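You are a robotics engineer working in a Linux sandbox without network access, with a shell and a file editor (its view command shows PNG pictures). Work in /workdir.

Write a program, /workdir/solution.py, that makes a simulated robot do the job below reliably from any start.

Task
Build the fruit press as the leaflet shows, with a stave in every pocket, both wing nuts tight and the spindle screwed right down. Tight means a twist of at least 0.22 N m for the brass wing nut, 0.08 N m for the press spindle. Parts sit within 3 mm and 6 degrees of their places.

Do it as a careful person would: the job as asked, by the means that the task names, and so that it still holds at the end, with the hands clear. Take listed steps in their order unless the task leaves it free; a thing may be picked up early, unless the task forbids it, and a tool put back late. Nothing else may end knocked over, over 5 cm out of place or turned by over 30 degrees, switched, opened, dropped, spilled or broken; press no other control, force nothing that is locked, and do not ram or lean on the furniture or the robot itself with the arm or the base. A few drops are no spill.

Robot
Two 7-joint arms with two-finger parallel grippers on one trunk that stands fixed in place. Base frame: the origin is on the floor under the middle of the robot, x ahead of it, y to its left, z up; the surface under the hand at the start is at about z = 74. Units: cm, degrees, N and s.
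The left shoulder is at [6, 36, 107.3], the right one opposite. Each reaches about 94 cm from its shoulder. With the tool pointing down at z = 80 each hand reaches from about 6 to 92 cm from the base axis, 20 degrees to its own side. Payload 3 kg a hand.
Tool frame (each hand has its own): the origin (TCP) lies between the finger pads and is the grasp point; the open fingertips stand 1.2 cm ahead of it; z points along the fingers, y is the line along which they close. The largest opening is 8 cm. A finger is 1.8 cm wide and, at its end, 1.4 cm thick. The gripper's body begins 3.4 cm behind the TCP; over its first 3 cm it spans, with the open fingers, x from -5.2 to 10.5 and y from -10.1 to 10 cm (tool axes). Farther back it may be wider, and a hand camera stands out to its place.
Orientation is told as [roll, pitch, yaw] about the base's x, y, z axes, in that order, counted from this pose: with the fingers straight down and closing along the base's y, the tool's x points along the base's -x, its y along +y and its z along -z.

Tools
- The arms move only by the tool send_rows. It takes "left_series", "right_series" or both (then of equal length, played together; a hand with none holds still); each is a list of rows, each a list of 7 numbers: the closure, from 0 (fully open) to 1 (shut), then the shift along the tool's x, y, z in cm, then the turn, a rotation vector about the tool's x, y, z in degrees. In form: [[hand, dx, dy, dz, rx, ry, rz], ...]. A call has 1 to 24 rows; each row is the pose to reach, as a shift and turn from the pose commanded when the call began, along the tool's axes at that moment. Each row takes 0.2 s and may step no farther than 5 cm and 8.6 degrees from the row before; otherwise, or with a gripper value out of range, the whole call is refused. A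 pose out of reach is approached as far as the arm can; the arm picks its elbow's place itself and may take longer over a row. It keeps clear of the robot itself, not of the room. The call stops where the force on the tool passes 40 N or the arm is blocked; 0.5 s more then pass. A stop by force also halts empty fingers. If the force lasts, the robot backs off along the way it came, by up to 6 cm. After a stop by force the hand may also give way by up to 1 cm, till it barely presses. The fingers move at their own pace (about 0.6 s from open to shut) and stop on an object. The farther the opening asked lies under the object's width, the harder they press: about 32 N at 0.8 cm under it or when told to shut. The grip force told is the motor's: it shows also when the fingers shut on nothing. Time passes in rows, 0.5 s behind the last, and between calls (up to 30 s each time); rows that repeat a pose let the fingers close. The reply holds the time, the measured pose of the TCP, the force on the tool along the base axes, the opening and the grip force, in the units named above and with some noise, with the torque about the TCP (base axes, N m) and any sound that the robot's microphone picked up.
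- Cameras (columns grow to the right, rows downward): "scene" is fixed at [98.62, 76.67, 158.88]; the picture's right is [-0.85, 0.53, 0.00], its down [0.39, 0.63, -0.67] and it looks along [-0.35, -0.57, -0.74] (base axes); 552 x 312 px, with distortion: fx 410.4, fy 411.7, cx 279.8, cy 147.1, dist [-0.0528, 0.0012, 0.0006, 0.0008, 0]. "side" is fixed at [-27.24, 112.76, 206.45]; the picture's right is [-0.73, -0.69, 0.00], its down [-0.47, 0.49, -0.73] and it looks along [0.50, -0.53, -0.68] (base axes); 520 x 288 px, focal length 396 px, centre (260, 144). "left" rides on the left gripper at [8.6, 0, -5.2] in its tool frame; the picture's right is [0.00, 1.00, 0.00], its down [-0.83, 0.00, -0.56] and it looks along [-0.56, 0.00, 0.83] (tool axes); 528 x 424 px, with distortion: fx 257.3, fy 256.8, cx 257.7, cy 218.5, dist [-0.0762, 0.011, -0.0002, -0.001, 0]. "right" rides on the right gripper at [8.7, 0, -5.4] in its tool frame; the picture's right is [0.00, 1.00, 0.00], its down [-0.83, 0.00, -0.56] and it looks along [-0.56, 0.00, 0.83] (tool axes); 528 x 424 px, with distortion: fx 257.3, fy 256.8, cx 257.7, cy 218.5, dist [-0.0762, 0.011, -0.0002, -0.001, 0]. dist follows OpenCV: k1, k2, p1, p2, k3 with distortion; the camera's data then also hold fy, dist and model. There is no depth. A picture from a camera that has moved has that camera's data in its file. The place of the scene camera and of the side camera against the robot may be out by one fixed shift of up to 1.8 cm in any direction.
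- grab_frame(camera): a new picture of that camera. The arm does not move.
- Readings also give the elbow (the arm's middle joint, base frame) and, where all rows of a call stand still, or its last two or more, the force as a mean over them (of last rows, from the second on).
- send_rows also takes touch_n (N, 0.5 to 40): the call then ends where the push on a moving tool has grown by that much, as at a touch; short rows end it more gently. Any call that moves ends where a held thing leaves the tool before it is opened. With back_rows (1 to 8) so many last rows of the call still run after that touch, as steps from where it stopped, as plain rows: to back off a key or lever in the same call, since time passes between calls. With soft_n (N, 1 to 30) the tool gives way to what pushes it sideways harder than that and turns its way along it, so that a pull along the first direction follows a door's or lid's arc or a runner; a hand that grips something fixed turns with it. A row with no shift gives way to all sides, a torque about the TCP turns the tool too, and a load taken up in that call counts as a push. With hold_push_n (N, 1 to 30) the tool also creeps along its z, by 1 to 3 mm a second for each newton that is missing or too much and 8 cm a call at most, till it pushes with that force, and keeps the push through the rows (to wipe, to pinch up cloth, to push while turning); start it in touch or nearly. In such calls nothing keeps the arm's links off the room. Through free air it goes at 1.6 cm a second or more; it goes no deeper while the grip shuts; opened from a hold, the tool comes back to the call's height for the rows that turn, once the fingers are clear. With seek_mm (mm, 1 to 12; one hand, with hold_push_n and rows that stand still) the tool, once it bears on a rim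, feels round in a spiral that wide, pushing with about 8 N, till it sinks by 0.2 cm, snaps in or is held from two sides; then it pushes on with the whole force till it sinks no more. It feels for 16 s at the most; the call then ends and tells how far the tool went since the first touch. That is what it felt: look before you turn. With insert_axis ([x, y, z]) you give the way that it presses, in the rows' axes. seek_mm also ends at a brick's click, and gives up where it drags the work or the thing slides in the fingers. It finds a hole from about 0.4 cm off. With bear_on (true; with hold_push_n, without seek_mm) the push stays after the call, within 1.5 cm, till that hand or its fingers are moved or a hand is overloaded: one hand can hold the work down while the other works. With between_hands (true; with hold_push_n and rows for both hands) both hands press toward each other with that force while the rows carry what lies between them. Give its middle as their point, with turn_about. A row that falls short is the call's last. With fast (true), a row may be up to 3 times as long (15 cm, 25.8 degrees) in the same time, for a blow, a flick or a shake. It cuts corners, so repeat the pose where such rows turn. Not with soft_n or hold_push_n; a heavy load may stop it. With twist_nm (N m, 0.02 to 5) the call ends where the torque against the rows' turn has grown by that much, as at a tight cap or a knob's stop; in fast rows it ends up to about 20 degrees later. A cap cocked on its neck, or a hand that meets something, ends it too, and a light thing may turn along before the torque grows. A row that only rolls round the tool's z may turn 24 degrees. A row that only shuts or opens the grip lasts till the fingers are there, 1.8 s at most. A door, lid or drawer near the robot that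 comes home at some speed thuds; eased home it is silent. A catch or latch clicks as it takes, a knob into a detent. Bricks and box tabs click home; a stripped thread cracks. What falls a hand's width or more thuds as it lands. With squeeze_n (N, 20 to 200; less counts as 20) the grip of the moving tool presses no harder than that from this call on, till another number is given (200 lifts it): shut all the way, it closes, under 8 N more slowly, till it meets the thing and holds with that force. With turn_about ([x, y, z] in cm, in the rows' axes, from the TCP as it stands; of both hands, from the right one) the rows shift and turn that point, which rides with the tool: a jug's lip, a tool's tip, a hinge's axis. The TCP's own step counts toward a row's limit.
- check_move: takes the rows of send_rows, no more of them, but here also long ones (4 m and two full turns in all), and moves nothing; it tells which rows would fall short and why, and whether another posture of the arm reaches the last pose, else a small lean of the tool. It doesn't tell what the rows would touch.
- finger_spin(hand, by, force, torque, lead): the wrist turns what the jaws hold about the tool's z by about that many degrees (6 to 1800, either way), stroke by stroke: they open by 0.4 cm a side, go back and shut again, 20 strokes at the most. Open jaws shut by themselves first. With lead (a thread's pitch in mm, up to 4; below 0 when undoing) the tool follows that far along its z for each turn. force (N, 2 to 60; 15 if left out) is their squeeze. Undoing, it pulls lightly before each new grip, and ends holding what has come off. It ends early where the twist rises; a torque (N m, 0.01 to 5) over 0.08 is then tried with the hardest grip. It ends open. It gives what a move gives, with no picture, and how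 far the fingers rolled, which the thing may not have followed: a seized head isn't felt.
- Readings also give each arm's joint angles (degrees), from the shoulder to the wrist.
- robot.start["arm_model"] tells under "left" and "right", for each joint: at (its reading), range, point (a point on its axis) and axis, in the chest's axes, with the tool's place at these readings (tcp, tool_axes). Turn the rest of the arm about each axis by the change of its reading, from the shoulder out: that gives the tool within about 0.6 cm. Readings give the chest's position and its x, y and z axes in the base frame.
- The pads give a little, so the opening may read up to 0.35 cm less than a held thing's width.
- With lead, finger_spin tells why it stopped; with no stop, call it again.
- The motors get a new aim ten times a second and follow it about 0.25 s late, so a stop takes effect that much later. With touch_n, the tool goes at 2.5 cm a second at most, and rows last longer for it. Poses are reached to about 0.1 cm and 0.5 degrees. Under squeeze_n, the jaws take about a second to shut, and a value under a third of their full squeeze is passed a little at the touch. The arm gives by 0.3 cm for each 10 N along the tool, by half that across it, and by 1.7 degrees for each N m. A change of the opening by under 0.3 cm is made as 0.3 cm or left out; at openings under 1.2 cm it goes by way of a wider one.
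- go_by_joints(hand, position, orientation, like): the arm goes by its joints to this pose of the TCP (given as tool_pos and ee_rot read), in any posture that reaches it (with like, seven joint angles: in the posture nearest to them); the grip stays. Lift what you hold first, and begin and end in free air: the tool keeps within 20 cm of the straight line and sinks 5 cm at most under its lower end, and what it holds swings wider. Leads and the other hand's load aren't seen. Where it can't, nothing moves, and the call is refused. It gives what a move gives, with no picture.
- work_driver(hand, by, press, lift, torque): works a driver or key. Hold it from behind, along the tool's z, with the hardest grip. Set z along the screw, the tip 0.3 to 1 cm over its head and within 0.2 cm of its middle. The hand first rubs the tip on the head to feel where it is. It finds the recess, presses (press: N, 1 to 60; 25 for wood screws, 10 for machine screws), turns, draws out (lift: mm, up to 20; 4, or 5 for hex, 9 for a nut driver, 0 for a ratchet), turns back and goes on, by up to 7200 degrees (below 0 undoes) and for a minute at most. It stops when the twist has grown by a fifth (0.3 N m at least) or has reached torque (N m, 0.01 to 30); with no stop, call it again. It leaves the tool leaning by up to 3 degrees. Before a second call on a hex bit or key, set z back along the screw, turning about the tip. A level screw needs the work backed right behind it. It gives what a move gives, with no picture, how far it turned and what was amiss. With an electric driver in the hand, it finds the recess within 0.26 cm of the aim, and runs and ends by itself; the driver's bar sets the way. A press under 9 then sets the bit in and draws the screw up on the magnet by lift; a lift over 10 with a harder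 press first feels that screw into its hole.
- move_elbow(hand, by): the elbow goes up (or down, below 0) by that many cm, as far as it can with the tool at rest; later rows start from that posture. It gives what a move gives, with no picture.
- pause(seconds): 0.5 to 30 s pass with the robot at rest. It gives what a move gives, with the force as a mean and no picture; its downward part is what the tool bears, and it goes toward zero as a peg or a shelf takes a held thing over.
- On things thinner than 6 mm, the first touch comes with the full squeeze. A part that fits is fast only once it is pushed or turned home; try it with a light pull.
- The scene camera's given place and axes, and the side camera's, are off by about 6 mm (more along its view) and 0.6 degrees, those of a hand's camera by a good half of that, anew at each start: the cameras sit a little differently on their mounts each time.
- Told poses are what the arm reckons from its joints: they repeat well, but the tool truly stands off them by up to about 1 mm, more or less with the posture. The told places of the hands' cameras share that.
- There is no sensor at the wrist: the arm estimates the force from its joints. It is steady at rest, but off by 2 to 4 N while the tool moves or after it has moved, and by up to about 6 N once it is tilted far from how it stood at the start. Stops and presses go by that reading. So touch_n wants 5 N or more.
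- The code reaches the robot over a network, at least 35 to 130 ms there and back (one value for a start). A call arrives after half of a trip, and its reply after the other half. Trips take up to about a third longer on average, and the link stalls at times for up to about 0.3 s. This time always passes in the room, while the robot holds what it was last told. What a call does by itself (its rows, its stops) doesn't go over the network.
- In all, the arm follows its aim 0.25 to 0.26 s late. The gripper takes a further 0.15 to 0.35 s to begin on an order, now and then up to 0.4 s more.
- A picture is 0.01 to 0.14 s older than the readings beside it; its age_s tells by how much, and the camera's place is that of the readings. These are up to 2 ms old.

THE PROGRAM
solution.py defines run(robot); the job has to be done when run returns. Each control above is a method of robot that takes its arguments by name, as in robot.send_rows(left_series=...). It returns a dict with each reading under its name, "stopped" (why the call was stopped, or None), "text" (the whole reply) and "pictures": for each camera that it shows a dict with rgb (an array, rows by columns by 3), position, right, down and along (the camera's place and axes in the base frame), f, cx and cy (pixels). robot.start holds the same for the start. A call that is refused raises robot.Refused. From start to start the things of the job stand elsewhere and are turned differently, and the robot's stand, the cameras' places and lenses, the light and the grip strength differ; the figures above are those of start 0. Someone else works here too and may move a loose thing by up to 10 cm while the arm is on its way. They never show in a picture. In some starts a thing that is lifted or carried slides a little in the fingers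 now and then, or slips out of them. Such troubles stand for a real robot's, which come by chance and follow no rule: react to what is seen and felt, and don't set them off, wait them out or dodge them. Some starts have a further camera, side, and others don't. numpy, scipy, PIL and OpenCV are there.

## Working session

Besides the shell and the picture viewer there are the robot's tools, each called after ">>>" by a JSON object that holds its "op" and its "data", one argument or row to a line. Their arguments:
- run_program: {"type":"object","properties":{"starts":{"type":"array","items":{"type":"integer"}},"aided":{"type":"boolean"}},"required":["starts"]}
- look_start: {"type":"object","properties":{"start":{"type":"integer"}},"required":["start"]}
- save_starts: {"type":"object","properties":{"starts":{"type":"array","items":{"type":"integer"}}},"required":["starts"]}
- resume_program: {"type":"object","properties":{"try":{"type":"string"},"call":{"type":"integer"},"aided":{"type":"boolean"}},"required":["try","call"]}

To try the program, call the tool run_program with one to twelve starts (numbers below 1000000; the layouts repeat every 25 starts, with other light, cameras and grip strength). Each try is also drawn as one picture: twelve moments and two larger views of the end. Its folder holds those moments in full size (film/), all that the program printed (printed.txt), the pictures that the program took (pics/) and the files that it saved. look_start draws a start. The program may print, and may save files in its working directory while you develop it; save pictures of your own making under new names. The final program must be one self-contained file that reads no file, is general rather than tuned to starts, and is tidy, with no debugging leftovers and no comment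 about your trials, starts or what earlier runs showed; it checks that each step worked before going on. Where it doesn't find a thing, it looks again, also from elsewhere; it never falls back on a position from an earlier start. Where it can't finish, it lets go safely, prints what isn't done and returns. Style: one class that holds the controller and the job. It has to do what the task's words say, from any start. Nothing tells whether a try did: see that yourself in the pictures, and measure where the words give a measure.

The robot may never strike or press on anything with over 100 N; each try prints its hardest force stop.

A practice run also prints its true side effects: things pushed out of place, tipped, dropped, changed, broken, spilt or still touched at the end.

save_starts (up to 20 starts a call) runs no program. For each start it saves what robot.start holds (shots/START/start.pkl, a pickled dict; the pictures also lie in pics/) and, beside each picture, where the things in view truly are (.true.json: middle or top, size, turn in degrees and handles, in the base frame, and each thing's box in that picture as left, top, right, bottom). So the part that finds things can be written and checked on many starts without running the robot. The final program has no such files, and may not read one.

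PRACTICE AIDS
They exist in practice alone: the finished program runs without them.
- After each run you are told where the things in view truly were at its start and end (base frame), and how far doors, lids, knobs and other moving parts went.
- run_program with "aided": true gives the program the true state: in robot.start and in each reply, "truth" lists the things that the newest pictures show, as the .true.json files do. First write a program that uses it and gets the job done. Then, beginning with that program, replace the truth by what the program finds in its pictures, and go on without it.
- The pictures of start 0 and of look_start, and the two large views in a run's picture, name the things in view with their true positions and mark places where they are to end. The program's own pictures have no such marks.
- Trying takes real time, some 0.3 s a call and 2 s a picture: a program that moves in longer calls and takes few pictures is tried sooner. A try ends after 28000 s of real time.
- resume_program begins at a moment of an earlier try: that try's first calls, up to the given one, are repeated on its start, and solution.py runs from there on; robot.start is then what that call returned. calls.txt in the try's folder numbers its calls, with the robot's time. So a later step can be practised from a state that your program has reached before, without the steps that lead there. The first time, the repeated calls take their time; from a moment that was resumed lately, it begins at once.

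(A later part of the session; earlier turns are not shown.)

>>> {"op": "run_program", "data": {
  "starts": [1,2,3,4,5,6,7,9,10,11,12,18],
  "aided": true
}}

```text
start 1: the program ran to its end; ended at 1074 s after 646 calls; force stops 0; side effects: none; picture: runs/037_start1/film.png
truly, at the start (base frame, cm): press pan middle [76.0, 16.2, 81.7], turned 172.0 degrees; drain plate middle [82.6, 38.7, 75.3], turned 58.0 degrees; beech stave middle [56.8, 51.6, 79.0], turned -84.0 degrees; beech stave middle [57.3, 46.2, 79.0], turned -84.0 degrees; beech stave middle [57.9, 40.8, 79.0], turned -84.0 degrees; beech stave middle [58.5, 35.5, 79.0], turned -84.0 degrees; beech stave middle [61.8, 52.1, 79.0], turned -84.0 degrees; beech stave middle [62.3, 46.7, 79.0], turned -84.0 degrees; beech stave middle [62.9, 41.3, 79.0], turned -84.0 degrees; beech stave middle [63.4, 36.0, 79.0], turned -84.0 degrees; beech stave middle [66.7, 52.6, 79.0], turned -84.0 degrees; beech stave middle [67.3, 47.2, 79.0], turned -84.0 degrees; beech stave middle [67.9, 41.9, 79.0], turned -84.0 degrees; beech stave middle [68.4, 36.5, 79.0], turned -84.0 degrees; red hoop middle [86.7, -17.6, 74.8], turned 12.0 degrees; pressure plate middle [77.6, 61.4, 76.7], turned -75.0 degrees
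truly, at the end (base frame, cm): press pan middle [65.8, 11.9, 81.7], turned 138.0 degrees; drain plate middle [65.0, 11.0, 78.3], turned 49.0 degrees; beech stave middle [64.8, 16.3, 81.5], turned 3.0 degrees; beech stave middle [67.4, 15.7, 81.5], turned -27.0 degrees; beech stave middle [61.9, 27.8, 75.1], turned -42.0 degrees; beech stave middle [69.4, 13.9, 81.5], turned -57.0 degrees; beech stave middle [70.3, 11.3, 81.5], turned -87.0 degrees; beech stave middle [69.7, 8.7, 81.5], turned -117.0 degrees; beech stave middle [67.9, 6.6, 81.5], turned -147.0 degrees; beech stave middle [65.3, 5.8, 81.5], turned 3.0 degrees; beech stave middle [62.7, 6.4, 81.5], turned -27.0 degrees; beech stave middle [60.6, 8.1, 81.5], turned -57.0 degrees; beech stave middle [59.8, 10.8, 81.5], turned -87.0 degrees; beech stave middle [60.4, 13.4, 81.5], turned -117.0 degrees; red hoop middle [86.7, -17.6, 74.8], turned 12.0 degrees; pressure plate middle [77.6, 61.4, 76.7], turned -75.0 degrees
PLAN {'stave 4': 11, 'stave 10': 12, 'drain': 9, 'spindle': 7} [9]
Trouble: the spindle slipped out of the fingers.
Trouble: the fingers missed the spindle.
Trouble: the drain slipped out of the fingers.
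Trouble: the stave 4 slipped out of the fingers.
Trouble: the stave 10 slipped out of the fingers.
Trouble: the stave 12 can't be reached.
Trouble: the stave 12 can't be reached.
Trouble: the stave 12 can't be reached.
Trouble: the stave 12 can't be reached.
Trouble: the stave 12 can't be reached.
Trouble: the stave 12 can't be reached.
Trouble: the stave 12 can't be reached.
Trouble: the stave 12 can't be reached.
Trouble: the stave 12 can't be reached.
Not done: stave 12, hoop, plate, beam, first nut, second nut, spindle.

start 2: the program ran to its end; ended at 878 s after 535 calls; force stops 0; side effects: none; picture: runs/037_start2/film.png
truly, at the start (base frame, cm): press pan middle [73.9, 14.1, 81.7], turned 104.0 degrees; drain plate middle [74.4, 41.5, 75.3], turned -178.0 degrees; beech stave middle [51.7, 51.4, 79.0], turned -90.0 degrees; beech stave middle [51.7, 46.0, 79.0], turned -90.0 degrees; beech stave middle [51.7, 40.6, 79.0], turned -90.0 degrees; beech stave middle [51.7, 35.2, 79.0], turned -90.0 degrees; beech stave middle [56.7, 51.4, 79.0], turned -90.0 degrees; beech stave middle [56.7, 46.0, 79.0], turned -90.0 degrees; beech stave middle [56.7, 40.6, 79.0], turned -90.0 degrees; beech stave middle [56.7, 35.2, 79.0], turned -90.0 degrees; beech stave middle [61.7, 51.4, 79.0], turned -90.0 degrees; beech stave middle [61.7, 46.0, 79.0], turned -90.0 degrees; beech stave middle [61.7, 40.6, 79.0], turned -90.0 degrees; beech stave middle [61.7, 35.2, 79.0], turned -90.0 degrees; red hoop middle [80.0, -16.4, 74.8], turned 141.0 degrees; pressure plate middle [86.9, 50.2, 76.7], turned 20.0 degrees
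truly, at the end (base frame, cm): press pan middle [61.6, 11.3, 81.7], turned 134.0 degrees; drain plate middle [60.7, 10.5, 78.3], turned 151.0 degrees; beech stave middle [63.4, 15.0, 81.5], turned -31.0 degrees; beech stave middle [65.3, 13.0, 81.5], turned -61.0 degrees; beech stave middle [57.9, 29.2, 75.1], turned -139.0 degrees; beech stave middle [66.0, 10.4, 81.5], turned -91.0 degrees; beech stave middle [65.3, 7.8, 81.5], turned -120.0 degrees; beech stave middle [63.4, 5.9, 81.5], turned -151.0 degrees; beech stave middle [60.7, 5.2, 81.5], turned -1.0 degrees; beech stave middle [52.8, 26.1, 74.4], turned -69.0 degrees; beech stave middle [58.1, 5.9, 81.5], turned -31.0 degrees; beech stave middle [56.2, 7.9, 81.5], turned -61.0 degrees; beech stave middle [55.5, 10.5, 81.5], turned -91.0 degrees; beech stave middle [56.2, 13.2, 81.5], turned -121.0 degrees; red hoop middle [80.0, -16.4, 74.8], turned 141.0 degrees; pressure plate middle [86.9, 50.2, 76.7], turned 20.0 degrees
PLAN {'stave 5': 10, 'stave 9': 10, 'beam': 9, 'plate': 10} [4]
Trouble: the stave 5 slipped out of the fingers.
Trouble: the stave 9 slipped out of the fingers.
Trouble: the stave 11 can't be reached.
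Trouble: the stave 11 can't be reached.
Trouble: the stave 11 can't be reached.
Trouble: the stave 11 can't be reached.
Trouble: the stave 11 can't be reached.
Trouble: the stave 11 can't be reached.
Trouble: the stave 11 can't be reached.
Trouble: the stave 11 can't be reached.
Trouble: the stave 11 can't be reached.
Not done: stave 11, stave 12, hoop, plate, beam, first nut, second nut, spindle.

start 3: the program ran to its end; ended at 887 s after 552 calls; force stops 0; side effects: none; picture: runs/037_start3/film.png
truly, at the start (base frame, cm): press pan middle [60.8, -0.5, 81.7], turned 81.0 degrees; drain plate middle [79.1, 25.3, 75.3], turned -111.0 degrees; beech stave middle [49.7, 34.8, 79.0], turned -83.0 degrees; beech stave middle [50.4, 29.4, 79.0], turned -83.0 degrees; beech stave middle [51.0, 24.1, 79.0], turned -83.0 degrees; beech stave middle [51.7, 18.7, 79.0], turned -83.0 degrees; beech stave middle [54.7, 35.4, 79.0], turned -83.0 degrees; beech stave middle [55.3, 30.1, 79.0], turned -83.0 degrees; beech stave middle [56.0, 24.7, 79.0], turned -83.0 degrees; beech stave middle [56.7, 19.3, 79.0], turned -83.0 degrees; beech stave middle [59.7, 36.0, 79.0], turned -83.0 degrees; beech stave middle [60.3, 30.7, 79.0], turned -83.0 degrees; beech stave middle [61.0, 25.3, 79.0], turned -83.0 degrees; beech stave middle [61.6, 19.9, 79.0], turned -83.0 degrees; red hoop middle [78.4, -31.2, 74.8], turned 85.0 degrees; pressure plate middle [76.4, 42.7, 76.7], turned 64.0 degrees
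truly, at the end (base frame, cm): press pan middle [60.8, -0.5, 81.7], turned 81.0 degrees; drain plate middle [59.6, -0.3, 78.3], turned -120.0 degrees; beech stave middle [63.9, 2.8, 81.5], turned -54.0 degrees; beech stave middle [64.8, 0.2, 81.5], turned -84.0 degrees; beech stave middle [64.4, -2.4, 81.5], turned -114.0 degrees; beech stave middle [62.7, -4.5, 81.5], turned -144.0 degrees; beech stave middle [60.2, -5.5, 81.5], turned 6.0 degrees; beech stave middle [57.5, -5.1, 81.5], turned -24.0 degrees; beech stave middle [52.5, 5.7, 74.4], turned -54.0 degrees; beech stave middle [55.4, -3.4, 81.5], turned -54.0 degrees; beech stave middle [54.4, -0.9, 81.5], turned -84.0 degrees; beech stave middle [54.8, 1.8, 81.5], turned -114.0 degrees; beech stave middle [56.5, 3.9, 81.5], turned -144.0 degrees; beech stave middle [59.1, 4.9, 81.5], turned 6.0 degrees; red hoop middle [78.4, -31.2, 74.8], turned 85.0 degrees; pressure plate middle [76.4, 42.7, 76.7], turned 64.0 degrees
PLAN {'stave 6': 12, 'stave 3': 8, 'hoop': 7, 'first nut': 12} [15]
Trouble: the first nut slipped out of the fingers.
Trouble: the stave 3 slipped out of the fingers.
Trouble: the stave 6 slipped out of the fingers.
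Trouble: the stave 12 can't be reached.
Trouble: the stave 12 can't be reached.
Trouble: the stave 12 can't be reached.
Trouble: the stave 12 can't be reached.
Trouble: the stave 12 can't be reached.
Trouble: the stave 12 can't be reached.
Trouble: the stave 12 can't be reached.
Trouble: the stave 12 can't be reached.
Trouble: the stave 12 can't be reached.
Not done: stave 12, hoop, plate, beam, first nut, second nut, spindle.

start 4: the program ran to its end; ended at 1464 s after 1113 calls; force stops 0; side effects: none; picture: runs/037_start4/film.png
truly, at the start (base frame, cm): press pan middle [71.3, 1.3, 81.7], turned -97.0 degrees; drain plate middle [75.0, 23.9, 75.3], turned -19.0 degrees; beech stave middle [53.3, 41.1, 79.0], turned -88.0 degrees; beech stave middle [53.5, 35.8, 79.0], turned -88.0 degrees; beech stave middle [53.7, 30.4, 79.0], turned -88.0 degrees; beech stave middle [53.9, 25.0, 79.0], turned -88.0 degrees; beech stave middle [58.3, 41.3, 79.0], turned -88.0 degrees; beech stave middle [58.5, 35.9, 79.0], turned -88.0 degrees; beech stave middle [58.7, 30.5, 79.0], turned -88.0 degrees; beech stave middle [58.9, 25.1, 79.0], turned -88.0 degrees; beech stave middle [63.3, 41.5, 79.0], turned -88.0 degrees; beech stave middle [63.5, 36.1, 79.0], turned -88.0 degrees; beech stave middle [63.7, 30.7, 79.0], turned -88.0 degrees; beech stave middle [63.9, 25.3, 79.0], turned -88.0 degrees; red hoop middle [73.1, -25.3, 74.8], turned 90.0 degrees; pressure plate middle [79.0, 44.4, 76.7], turned 33.0 degrees
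truly, at the end (base frame, cm): press pan middle [63.8, 2.5, 81.7], turned -68.0 degrees; drain plate middle [64.9, 2.9, 78.3], turned -55.0 degrees; beech stave middle [65.5, -2.2, 81.5], turned 7.0 degrees; beech stave middle [62.9, -1.7, 81.5], turned -23.0 degrees; beech stave middle [60.7, -0.2, 81.5], turned -52.0 degrees; beech stave middle [59.7, 2.4, 81.5], turned -83.0 degrees; beech stave middle [60.1, 5.1, 81.5], turned -114.0 degrees; beech stave middle [61.9, 7.0, 81.5], turned -143.0 degrees; beech stave middle [64.3, 8.1, 81.5], turned 7.0 degrees; beech stave middle [66.9, 7.6, 81.5], turned -23.0 degrees; beech stave middle [68.9, 6.0, 81.5], turned -53.0 degrees; beech stave middle [70.1, 3.5, 81.5], turned -83.0 degrees; beech stave middle [69.7, 0.9, 81.5], turned -113.0 degrees; beech stave middle [67.9, -1.1, 81.5], turned -143.0 degrees; red hoop middle [63.7, 2.9, 85.5], turned -75.0 degrees; pressure plate middle [78.3, 44.7, 76.7], turned 34.0 degrees
PLAN {'stave 3': 9, 'stave 6': 9, 'first nut': 13, 'plate': 7} [8]
Trouble: the first nut slipped out of the fingers.
Trouble: the stave 3 slipped out of the fingers.
Trouble: the stave 6 slipped out of the fingers.
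Trouble: the hoop slipped out of the fingers.
Trouble: the plate slipped out of the fingers.
Trouble: the plate does not go in.
Trouble: the plate has to be found first.
Trouble: the plate does not go in.
Trouble: the plate has to be found first.
Trouble: the plate does not go in.
Trouble: the plate has to be found first.
Trouble: the plate does not go in.
Trouble: the plate has to be found first.
Not done: plate, beam, first nut, second nut, spindle.

start 5: the program ran to its end; ended at 850 s after 528 calls; force stops 0; side effects: none; picture: runs/037_start5/film.png
truly, at the start (base frame, cm): press pan middle [50.7, 12.7, 81.7], turned -170.0 degrees; drain plate middle [68.1, 31.5, 75.3], turned 149.0 degrees; beech stave middle [41.9, 43.2, 79.0], turned -70.0 degrees; beech stave middle [43.8, 38.1, 79.0], turned -70.0 degrees; beech stave middle [45.6, 33.0, 79.0], turned -70.0 degrees; beech stave middle [47.4, 27.9, 79.0], turned -70.0 degrees; beech stave middle [46.6, 44.9, 79.0], turned -70.0 degrees; beech stave middle [48.5, 39.8, 79.0], turned -70.0 degrees; beech stave middle [50.3, 34.7, 79.0], turned -70.0 degrees; beech stave middle [52.1, 29.6, 79.0], turned -70.0 degrees; beech stave middle [51.3, 46.6, 79.0], turned -70.0 degrees; beech stave middle [53.2, 41.5, 79.0], turned -70.0 degrees; beech stave middle [55.0, 36.4, 79.0], turned -70.0 degrees; beech stave middle [56.8, 31.3, 79.0], turned -70.0 degrees; red hoop middle [63.1, -14.5, 74.8], turned 92.0 degrees; pressure plate middle [70.5, 45.4, 76.7], turned 161.0 degrees
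truly, at the end (base frame, cm): press pan middle [50.7, 12.7, 81.7], turned -170.0 degrees; drain plate middle [50.9, 11.5, 78.3], turned 156.0 degrees; beech stave middle [48.6, 16.2, 81.5], turned -155.0 degrees; beech stave middle [51.3, 16.7, 81.5], turned -4.0 degrees; beech stave middle [53.9, 15.8, 81.5], turned -35.0 degrees; beech stave middle [55.6, 13.7, 81.5], turned -65.0 degrees; beech stave middle [53.2, 23.9, 74.4], turned -68.0 degrees; beech stave middle [56.1, 11.0, 81.5], turned -94.0 degrees; beech stave middle [55.2, 8.5, 81.5], turned -124.0 degrees; beech stave middle [53.1, 6.7, 81.5], turned -154.0 degrees; beech stave middle [50.5, 6.2, 81.5], turned -4.0 degrees; beech stave middle [47.9, 7.1, 81.5], turned -35.0 degrees; beech stave middle [46.1, 9.2, 81.5], turned -65.0 degrees; beech stave middle [67.4, 26.5, 74.4], turned -37.0 degrees; red hoop middle [63.1, -14.5, 74.8], turned 92.0 degrees; pressure plate middle [70.5, 45.4, 76.7], turned 161.0 degrees
PLAN {'stave 7': 11, 'stave 1': 9, 'beam': 10, 'second nut': 13} [17]
Trouble: the stave 1 slipped out of the fingers.
Trouble: the stave 7 slipped out of the fingers.
Trouble: the stave 11 can't be reached.
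Trouble: the stave 11 can't be reached.
Trouble: the stave 11 can't be reached.
Trouble: the stave 11 can't be reached.
Trouble: the stave 11 can't be reached.
Trouble: the stave 11 can't be reached.
Trouble: the stave 11 can't be reached.
Trouble: the stave 11 can't be reached.
Trouble: the stave 11 can't be reached.
Not done: stave 11, stave 12, hoop, plate, beam, first nut, second nut, spindle.

start 6: the program ran to its end; ended at 2432 s after 1329 calls; force stops 0; side effects: none; picture: runs/037_start6/film.png
truly, at the start (base frame, cm): press pan middle [73.1, 3.0, 81.7], turned -173.0 degrees; drain plate middle [92.8, 23.5, 75.3], turned 108.0 degrees; beech stave middle [60.5, 43.3, 79.0], turned -99.0 degrees; beech stave middle [59.7, 38.0, 79.0], turned -99.0 degrees; beech stave middle [58.9, 32.7, 79.0], turned -99.0 degrees; beech stave middle [58.1, 27.3, 79.0], turned -99.0 degrees; beech stave middle [65.5, 42.6, 79.0], turned -99.0 degrees; beech stave middle [64.7, 37.2, 79.0], turned -99.0 degrees; beech stave middle [63.9, 31.9, 79.0], turned -99.0 degrees; beech stave middle [63.1, 26.6, 79.0], turned -99.0 degrees; beech stave middle [70.4, 41.8, 79.0], turned -99.0 degrees; beech stave middle [69.6, 36.5, 79.0], turned -99.0 degrees; beech stave middle [68.8, 31.2, 79.0], turned -99.0 degrees; beech stave middle [68.0, 25.8, 79.0], turned -99.0 degrees; red hoop middle [88.0, -27.2, 74.8], turned 41.0 degrees; pressure plate middle [89.3, 49.0, 76.7], turned -32.0 degrees
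truly, at the end (base frame, cm): press pan middle [65.6, 7.0, 81.7], turned 130.0 degrees; drain plate middle [64.7, 6.3, 78.3], turned -152.0 degrees; beech stave middle [60.2, 43.7, 79.0], turned -102.0 degrees; beech stave middle [59.1, 38.4, 79.0], turned -102.0 degrees; beech stave middle [58.0, 33.1, 79.0], turned -102.0 degrees; beech stave middle [56.9, 27.8, 79.0], turned -102.0 degrees; beech stave middle [65.1, 42.7, 79.0], turned -102.0 degrees; beech stave middle [64.0, 37.4, 79.0], turned -102.0 degrees; beech stave middle [62.9, 32.1, 79.0], turned -102.0 degrees; beech stave middle [61.7, 26.9, 79.0], turned -102.0 degrees; beech stave middle [59.4, 6.8, 81.5], turned -95.0 degrees; beech stave middle [62.8, 26.6, 80.7], turned -102.0 degrees; beech stave middle [60.3, 9.3, 81.5], turned -125.0 degrees; beech stave middle [79.4, 22.8, 74.4], turned 135.0 degrees; red hoop middle [88.0, -27.2, 74.8], turned 41.0 degrees; pressure plate middle [89.3, 49.0, 76.7], turned -32.0 degrees
PLAN {'stave 1': 8, 'stave 2': 10, 'drain': 7, 'beam': 10} [8]
Trouble: the drain slipped out of the fingers.
Trouble: the stave 1 slipped out of the fingers.
Trouble: the stave 2 slipped out of the fingers.
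Trouble: the fingers missed the stave 3.
Trouble: the fingers missed the stave 3.
Trouble: the fingers missed the stave 3.
Trouble: the fingers missed the stave 3.
Trouble: the fingers missed the stave 3.
Trouble: the fingers missed the stave 3.
Trouble: the hand met something above the stave 3.
Trouble: the fingers missed the stave 3.
Trouble: the fingers missed the stave 3.
Not done: stave 3, stave 4, stave 5, stave 6, stave 7, stave 8, stave 9, stave 10, stave 11, stave 12, hoop, plate, beam, first nut, second nut, spind

start 7: the program ran to its end; ended at 1983 s after 1201 calls; force stops 0; side effects: none; picture: runs/037_start7/film.png
truly, at the start (base frame, cm): press pan middle [66.7, 11.0, 81.7], turned -3.0 degrees; drain plate middle [81.3, 40.0, 75.3], turned 168.0 degrees; beech stave middle [57.5, 52.8, 79.0], turned -108.0 degrees; beech stave middle [55.8, 47.7, 79.0], turned -108.0 degrees; beech stave middle [54.1, 42.6, 79.0], turned -108.0 degrees; beech stave middle [52.4, 37.5, 79.0], turned -108.0 degrees; beech stave middle [62.2, 51.3, 79.0], turned -108.0 degrees; beech stave middle [60.6, 46.1, 79.0], turned -108.0 degrees; beech stave middle [58.9, 41.0, 79.0], turned -108.0 degrees; beech stave middle [57.2, 35.9, 79.0], turned -108.0 degrees; beech stave middle [67.0, 49.7, 79.0], turned -108.0 degrees; beech stave middle [65.3, 44.6, 79.0], turned -108.0 degrees; beech stave middle [63.6, 39.4, 79.0], turned -108.0 degrees; beech stave middle [61.9, 34.3, 79.0], turned -108.0 degrees; red hoop middle [81.0, -9.1, 74.8], turned -80.0 degrees; pressure plate middle [73.1, 63.6, 76.7], turned -73.0 degrees
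truly, at the end (base frame, cm): press pan middle [60.0, 10.2, 81.7], turned -42.0 degrees; drain plate middle [60.8, 11.0, 78.3], turned 140.0 degrees; beech stave middle [58.4, 6.5, 81.5], turned -27.0 degrees; beech stave middle [56.4, 8.3, 81.5], turned -57.0 degrees; beech stave middle [55.6, 10.8, 81.5], turned -87.0 degrees; beech stave middle [63.6, 6.7, 81.5], turned 33.0 degrees; beech stave middle [56.1, 13.5, 81.5], turned -117.0 degrees; beech stave middle [58.0, 15.5, 81.5], turned -147.0 degrees; beech stave middle [61.0, 5.9, 81.5], turned -177.0 degrees; beech stave middle [60.6, 16.3, 81.5], turned 3.0 degrees; beech stave middle [63.2, 15.7, 81.5], turned -27.0 degrees; beech stave middle [65.2, 13.9, 81.5], turned -57.0 degrees; beech stave middle [66.0, 11.3, 81.5], turned -87.0 degrees; beech stave middle [65.4, 8.7, 81.5], turned -117.0 degrees; red hoop middle [60.8, 11.2, 85.4], turned -42.0 degrees; pressure plate middle [60.8, 11.2, 82.3], turned -125.0 degrees
PLAN {'stave 8': 10, 'stave 6': 13, 'beam': 9, 'hoop': 7} [11]
Trouble: the stave 6 slipped out of the fingers.
Trouble: the stave 8 slipped out of the fingers.
Trouble: the stave 11 slipped out of the fingers.
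Trouble: the hoop slipped out of the fingers.
Trouble: the beam slipped out of the fingers.
Trouble: the first nut slipped out of the fingers.
Trouble: the first nut slipped out of the fingers.
Trouble: the first nut pushed the hand aside.
The press is built.

start 9: the program ran to its end; ended at 2032 s after 1327 calls; force stops 0; side effects: none; picture: runs/037_start9/film.png
truly, at the start (base frame, cm): press pan middle [61.9, -0.5, 81.7], turned -33.0 degrees; drain plate middle [78.7, 22.9, 75.3], turned -98.0 degrees; beech stave middle [51.0, 41.9, 79.0], turned -91.0 degrees; beech stave middle [50.9, 36.5, 79.0], turned -91.0 degrees; beech stave middle [50.8, 31.1, 79.0], turned -91.0 degrees; beech stave middle [50.7, 25.7, 79.0], turned -91.0 degrees; beech stave middle [56.0, 41.9, 79.0], turned -91.0 degrees; beech stave middle [55.9, 36.5, 79.0], turned -91.0 degrees; beech stave middle [55.8, 31.1, 79.0], turned -91.0 degrees; beech stave middle [55.7, 25.7, 79.0], turned -91.0 degrees; beech stave middle [61.0, 41.8, 79.0], turned -91.0 degrees; beech stave middle [60.9, 36.4, 79.0], turned -91.0 degrees; beech stave middle [60.8, 31.0, 79.0], turned -91.0 degrees; beech stave middle [60.7, 25.6, 79.0], turned -91.0 degrees; red hoop middle [76.5, -27.6, 74.8], turned -127.0 degrees; pressure plate middle [80.2, 39.4, 76.7], turned 139.0 degrees
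truly, at the end (base frame, cm): press pan middle [61.9, -0.5, 81.7], turned -33.0 degrees; beech stave middle [60.9, -4.5, 81.5], turned -18.0 degrees; beech stave middle [58.7, -3.0, 81.5], turned -48.0 degrees; beech stave middle [57.4, -0.7, 81.5], turned -78.0 degrees; beech stave middle [57.5, 2.1, 81.5], turned -108.0 degrees; beech stave middle [59.0, 4.3, 81.5], turned -138.0 degrees; beech stave middle [61.4, 5.6, 81.5], turned -168.0 degrees; beech stave middle [64.2, 5.4, 81.5], turned -18.0 degrees; beech stave middle [66.4, 4.0, 81.5], turned -48.0 degrees; beech stave middle [67.7, 1.6, 81.5], turned -78.0 degrees; beech stave middle [66.1, -3.4, 81.5], turned 42.0 degrees; beech stave middle [67.6, -1.1, 81.5], turned -108.0 degrees; beech stave middle [63.6, -4.6, 81.5], turned -168.0 degrees; red hoop middle [62.5, 0.4, 85.4], turned 147.0 degrees; pressure plate middle [62.6, 0.4, 82.3], turned 92.0 degrees; press crossbar middle [62.6, 0.4, 88.4], turned -33.0 degrees
PLAN {'stave 2': 9, 'stave 1': 10, 'drain': 11, 'plate': 8} [27]
Trouble: the drain slipped out of the fingers.
Trouble: the stave 1 slipped out of the fingers.
Trouble: the stave 2 slipped out of the fingers.
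Trouble: the stave 11 does not go into the rack.
Trouble: the fingers missed the stave 11.
Trouble: the fingers missed the stave 11.
Trouble: the stave 11 does not go into the rack.
Trouble: the plate slipped out of the fingers.
Trouble: the spindle pushed the hand aside.
The press is built.

start 10: the program ran to its end; ended at 1571 s after 927 calls; force stops 0; side effects: none; picture: runs/037_start10/film.png
truly, at the start (base frame, cm): press pan middle [80.3, 1.7, 81.7], turned -106.0 degrees; drain plate middle [83.2, 35.5, 75.3], turned -53.0 degrees; beech stave middle [59.6, 45.6, 79.0], turned -80.0 degrees; beech stave middle [60.5, 40.3, 79.0], turned -80.0 degrees; beech stave middle [61.5, 35.0, 79.0], turned -80.0 degrees; beech stave middle [62.4, 29.7, 79.0], turned -80.0 degrees; beech stave middle [64.5, 46.5, 79.0], turned -80.0 degrees; beech stave middle [65.4, 41.2, 79.0], turned -80.0 degrees; beech stave middle [66.4, 35.9, 79.0], turned -80.0 degrees; beech stave middle [67.3, 30.6, 79.0], turned -80.0 degrees; beech stave middle [69.4, 47.4, 79.0], turned -80.0 degrees; beech stave middle [70.4, 42.1, 79.0], turned -80.0 degrees; beech stave middle [71.3, 36.7, 79.0], turned -80.0 degrees; beech stave middle [72.2, 31.4, 79.0], turned -80.0 degrees; red hoop middle [84.8, -23.9, 74.8], turned -89.0 degrees; pressure plate middle [88.6, 50.1, 76.7], turned 11.0 degrees
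truly, at the end (base frame, cm): press pan middle [64.1, 1.7, 81.7], turned -67.0 degrees; drain plate middle [65.2, 2.1, 78.3], turned -121.0 degrees; beech stave middle [63.2, -2.7, 81.5], turned -22.0 degrees; beech stave middle [61.0, -1.0, 81.5], turned -52.0 degrees; beech stave middle [60.0, 1.5, 81.5], turned -83.0 degrees; beech stave middle [60.4, 4.2, 81.5], turned -113.0 degrees; beech stave middle [62.0, 6.3, 81.5], turned -142.0 degrees; beech stave middle [64.5, 7.4, 81.5], turned 7.0 degrees; beech stave middle [65.9, -3.0, 81.5], turned 7.0 degrees; beech stave middle [67.2, 7.0, 81.5], turned -23.0 degrees; beech stave middle [69.3, 5.3, 81.5], turned -52.0 degrees; beech stave middle [70.4, 2.9, 81.5], turned -83.0 degrees; beech stave middle [70.0, 0.2, 81.5], turned -113.0 degrees; beech stave middle [68.3, -2.0, 81.5], turned -142.0 degrees; red hoop middle [65.2, 2.2, 85.4], turned -67.0 degrees; pressure plate middle [65.2, 2.1, 82.3], turned -59.0 degrees
PLAN {'stave 6': 10, 'stave 5': 13, 'plate': 7, 'second nut': 10} [17]
Trouble: the stave 5 slipped out of the fingers.
Trouble: the stave 6 slipped out of the fingers.
Trouble: the plate slipped out of the fingers.
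Trouble: the second nut slipped out of the fingers.
Trouble: the second nut pushed the hand aside.
The press is built.

start 11: the program ran to its end; ended at 1961 s after 1193 calls; force stops 0; side effects: none; picture: runs/037_start11/film.png
truly, at the start (base frame, cm): press pan middle [79.6, 11.2, 81.7], turned 3.0 degrees; drain plate middle [92.3, 35.0, 75.3], turned -69.0 degrees; beech stave middle [64.7, 44.2, 79.0], turned -82.0 degrees; beech stave middle [65.5, 38.9, 79.0], turned -82.0 degrees; beech stave middle [66.2, 33.5, 79.0], turned -82.0 degrees; beech stave middle [66.9, 28.1, 79.0], turned -82.0 degrees; beech stave middle [69.7, 44.9, 79.0], turned -82.0 degrees; beech stave middle [70.4, 39.5, 79.0], turned -82.0 degrees; beech stave middle [71.1, 34.2, 79.0], turned -82.0 degrees; beech stave middle [71.9, 28.8, 79.0], turned -82.0 degrees; beech stave middle [74.6, 45.5, 79.0], turned -82.0 degrees; beech stave middle [75.4, 40.2, 79.0], turned -82.0 degrees; beech stave middle [76.1, 34.8, 79.0], turned -82.0 degrees; beech stave middle [76.8, 29.5, 79.0], turned -82.0 degrees; red hoop middle [91.2, -16.2, 74.8], turned -120.0 degrees; pressure plate middle [91.5, 60.5, 76.7], turned 133.0 degrees
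truly, at the end (base frame, cm): press pan middle [66.8, 7.4, 81.7], turned -60.0 degrees; drain plate middle [67.9, 8.0, 78.3], turned -129.0 degrees; beech stave middle [69.2, 3.0, 81.5], turned 15.0 degrees; beech stave middle [66.5, 3.0, 81.5], turned -15.0 degrees; beech stave middle [64.2, 4.3, 81.5], turned -45.0 degrees; beech stave middle [62.8, 6.6, 81.5], turned -75.0 degrees; beech stave middle [62.8, 9.3, 81.5], turned -105.0 degrees; beech stave middle [64.1, 11.7, 81.5], turned -135.0 degrees; beech stave middle [66.5, 13.1, 81.5], turned 15.0 degrees; beech stave middle [69.2, 13.1, 81.5], turned -15.0 degrees; beech stave middle [71.5, 11.8, 81.5], turned -45.0 degrees; beech stave middle [72.9, 9.4, 81.5], turned -75.0 degrees; beech stave middle [72.9, 6.7, 81.5], turned -105.0 degrees; beech stave middle [71.6, 4.3, 81.5], turned -135.0 degrees; red hoop middle [67.9, 8.1, 85.4], turned -60.0 degrees; pressure plate middle [67.9, 8.0, 82.3], turned 73.0 degrees
PLAN {'stave 12': 13, 'stave 2': 8, 'beam': 8, 'second nut': 13} [14]
Trouble: the stave 2 slipped out of the fingers.
Trouble: the stave 12 slipped out of the fingers.
Trouble: the beam slipped out of the fingers.
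Trouble: the first nut pushed the hand aside.
Trouble: the second nut slipped out of the fingers.
The press is built.

start 12: the program ran to its end; ended at 1533 s after 912 calls; force stops 0; side effects: press block tipped; press block was pushed out of place; picture: runs/037_start12/film.png
truly, at the start (base frame, cm): press pan middle [72.3, 15.6, 81.7], turned 92.0 degrees; drain plate middle [89.1, 27.4, 75.3], turned 89.0 degrees; beech stave middle [60.3, 52.1, 79.0], turned -77.0 degrees; beech stave middle [61.5, 46.9, 79.0], turned -77.0 degrees; beech stave middle [62.7, 41.6, 79.0], turned -77.0 degrees; beech stave middle [63.8, 36.3, 79.0], turned -77.0 degrees; beech stave middle [65.1, 53.3, 79.0], turned -77.0 degrees; beech stave middle [66.3, 48.0, 79.0], turned -77.0 degrees; beech stave middle [67.5, 42.7, 79.0], turned -77.0 degrees; beech stave middle [68.7, 37.5, 79.0], turned -77.0 degrees; beech stave middle [70.0, 54.4, 79.0], turned -77.0 degrees; beech stave middle [71.2, 49.1, 79.0], turned -77.0 degrees; beech stave middle [72.4, 43.8, 79.0], turned -77.0 degrees; beech stave middle [73.6, 38.6, 79.0], turned -77.0 degrees; red hoop middle [80.6, -11.8, 74.8], turned 146.0 degrees; pressure plate middle [90.3, 49.9, 76.7], turned 36.0 degrees
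truly, at the end (base frame, cm): press pan middle [65.8, 13.4, 81.7], turned 133.0 degrees; drain plate middle [64.9, 12.6, 78.3], turned -168.0 degrees; beech stave middle [65.1, 17.8, 81.5], turned -2.0 degrees; beech stave middle [67.6, 17.0, 81.5], turned -32.0 degrees; beech stave middle [69.5, 15.0, 81.5], turned -62.0 degrees; beech stave middle [70.1, 12.4, 81.5], turned -92.0 degrees; beech stave middle [69.3, 9.7, 81.5], turned -122.0 degrees; beech stave middle [67.3, 7.9, 81.5], turned -152.0 degrees; beech stave middle [64.7, 7.3, 81.5], turned -2.0 degrees; beech stave middle [62.1, 8.1, 81.5], turned -32.0 degrees; beech stave middle [60.3, 10.1, 81.5], turned -62.0 degrees; beech stave middle [59.7, 12.7, 81.5], turned -92.0 degrees; beech stave middle [60.4, 15.3, 81.5], turned -122.0 degrees; beech stave middle [62.4, 17.2, 81.5], turned 28.0 degrees; red hoop middle [65.0, 12.7, 85.4], turned 133.0 degrees; pressure plate middle [64.8, 12.6, 82.3], turned -40.0 degrees
PLAN {'stave 1': 8, 'stave 2': 9, 'spindle': 7, 'hoop': 8} [39]
Trouble: the stave 1 slipped out of the fingers.
Trouble: the stave 2 slipped out of the fingers.
Trouble: the hoop slipped out of the fingers.
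Trouble: the spindle slipped out of the fingers.
Trouble: the hand met something above the spindle.
Trouble: the hand met something above the spindle.
Trouble: the hand met something above the spindle.
Trouble: the hand met something above the spindle.
Trouble: the hand met something above the spindle.
Trouble: the hand met something above the spindle.
Trouble: the hand met something above the spindle.
Trouble: the hand met something above the spindle.
Not done: spindle.

start 18: the program ran to its end; ended at 1390 s after 847 calls; force stops 0; side effects: none; picture: runs/037_start18/film.png
truly, at the start (base frame, cm): press pan middle [68.0, -4.0, 81.7], turned 67.0 degrees; drain plate middle [83.8, 18.4, 75.3], turned 91.0 degrees; beech stave middle [59.5, 37.6, 79.0], turned -84.0 degrees; beech stave middle [60.0, 32.2, 79.0], turned -84.0 degrees; beech stave middle [60.6, 26.8, 79.0], turned -84.0 degrees; beech stave middle [61.2, 21.4, 79.0], turned -84.0 degrees; beech stave middle [64.5, 38.1, 79.0], turned -84.0 degrees; beech stave middle [65.0, 32.7, 79.0], turned -84.0 degrees; beech stave middle [65.6, 27.3, 79.0], turned -84.0 degrees; beech stave middle [66.1, 22.0, 79.0], turned -84.0 degrees; beech stave middle [69.4, 38.6, 79.0], turned -84.0 degrees; beech stave middle [70.0, 33.2, 79.0], turned -84.0 degrees; beech stave middle [70.5, 27.8, 79.0], turned -84.0 degrees; beech stave middle [71.1, 22.5, 79.0], turned -84.0 degrees; red hoop middle [84.7, -30.1, 74.8], turned -173.0 degrees; pressure plate middle [88.4, 35.9, 76.7], turned -3.0 degrees
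truly, at the end (base frame, cm): press pan middle [63.5, -4.0, 81.7], turned 69.0 degrees; drain plate middle [62.5, -3.5, 78.3], turned 55.0 degrees; beech stave middle [67.6, -4.1, 81.5], turned -96.0 degrees; beech stave middle [65.5, 0.7, 81.5], turned -36.0 degrees; beech stave middle [66.6, -6.6, 81.5], turned -126.0 degrees; beech stave middle [64.5, -8.3, 81.5], turned -156.0 degrees; beech stave middle [61.9, -8.7, 81.5], turned -6.0 degrees; beech stave middle [59.3, -7.8, 81.5], turned -37.0 degrees; beech stave middle [57.7, -5.6, 81.5], turned -66.0 degrees; beech stave middle [57.2, -3.0, 81.5], turned -96.0 degrees; beech stave middle [58.2, -0.4, 81.5], turned -126.0 degrees; beech stave middle [60.3, 1.3, 81.5], turned -157.0 degrees; beech stave middle [63.0, 1.7, 81.5], turned -6.0 degrees; beech stave middle [67.2, -1.4, 81.5], turned 114.0 degrees; red hoop middle [62.6, -3.5, 85.4], turned -111.0 degrees; pressure plate middle [62.5, -3.5, 82.3], turned 5.0 degrees
PLAN {'stave 10': 10, 'stave 1': 8, 'hoop': 7, 'spindle': 10} [36]
Trouble: the stave 1 slipped out of the fingers.
Trouble: the stave 10 slipped out of the fingers.
Trouble: the hoop slipped out of the fingers.
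Trouble: the first nut slipped out of the fingers.
Trouble: the spindle slipped out of the fingers.
Trouble: the spindle can't be reached.
Trouble: the spindle can't be reached.
Trouble: the spindle can't be reached.
Trouble: the spindle can't be reached.
Trouble: the spindle can't be reached.
Trouble: the spindle can't be reached.
Trouble: the spindle can't be reached.
Trouble: the spindle can't be reached.
Not done: spindle.
```

```bash
cd /workdir; wc -l src/*; ls runs | tail -15
```

```text
   94 src/1_geometry.py
  276 src/2_shapes.py
  286 src/3_vision.py
  143 src/4_room.py
  138 src/5_arms.py
  282 src/6_eyes.py
  154 src/7_handling.py
  297 src/8_job.py
   31 src/9_main.py
 1701 total
036_start22
036_start23
036_start24
037_start1
037_start10
037_start11
037_start12
037_start18
037_start2
037_start3
037_start4
037_start5
037_start6
037_start7
037_start9
```

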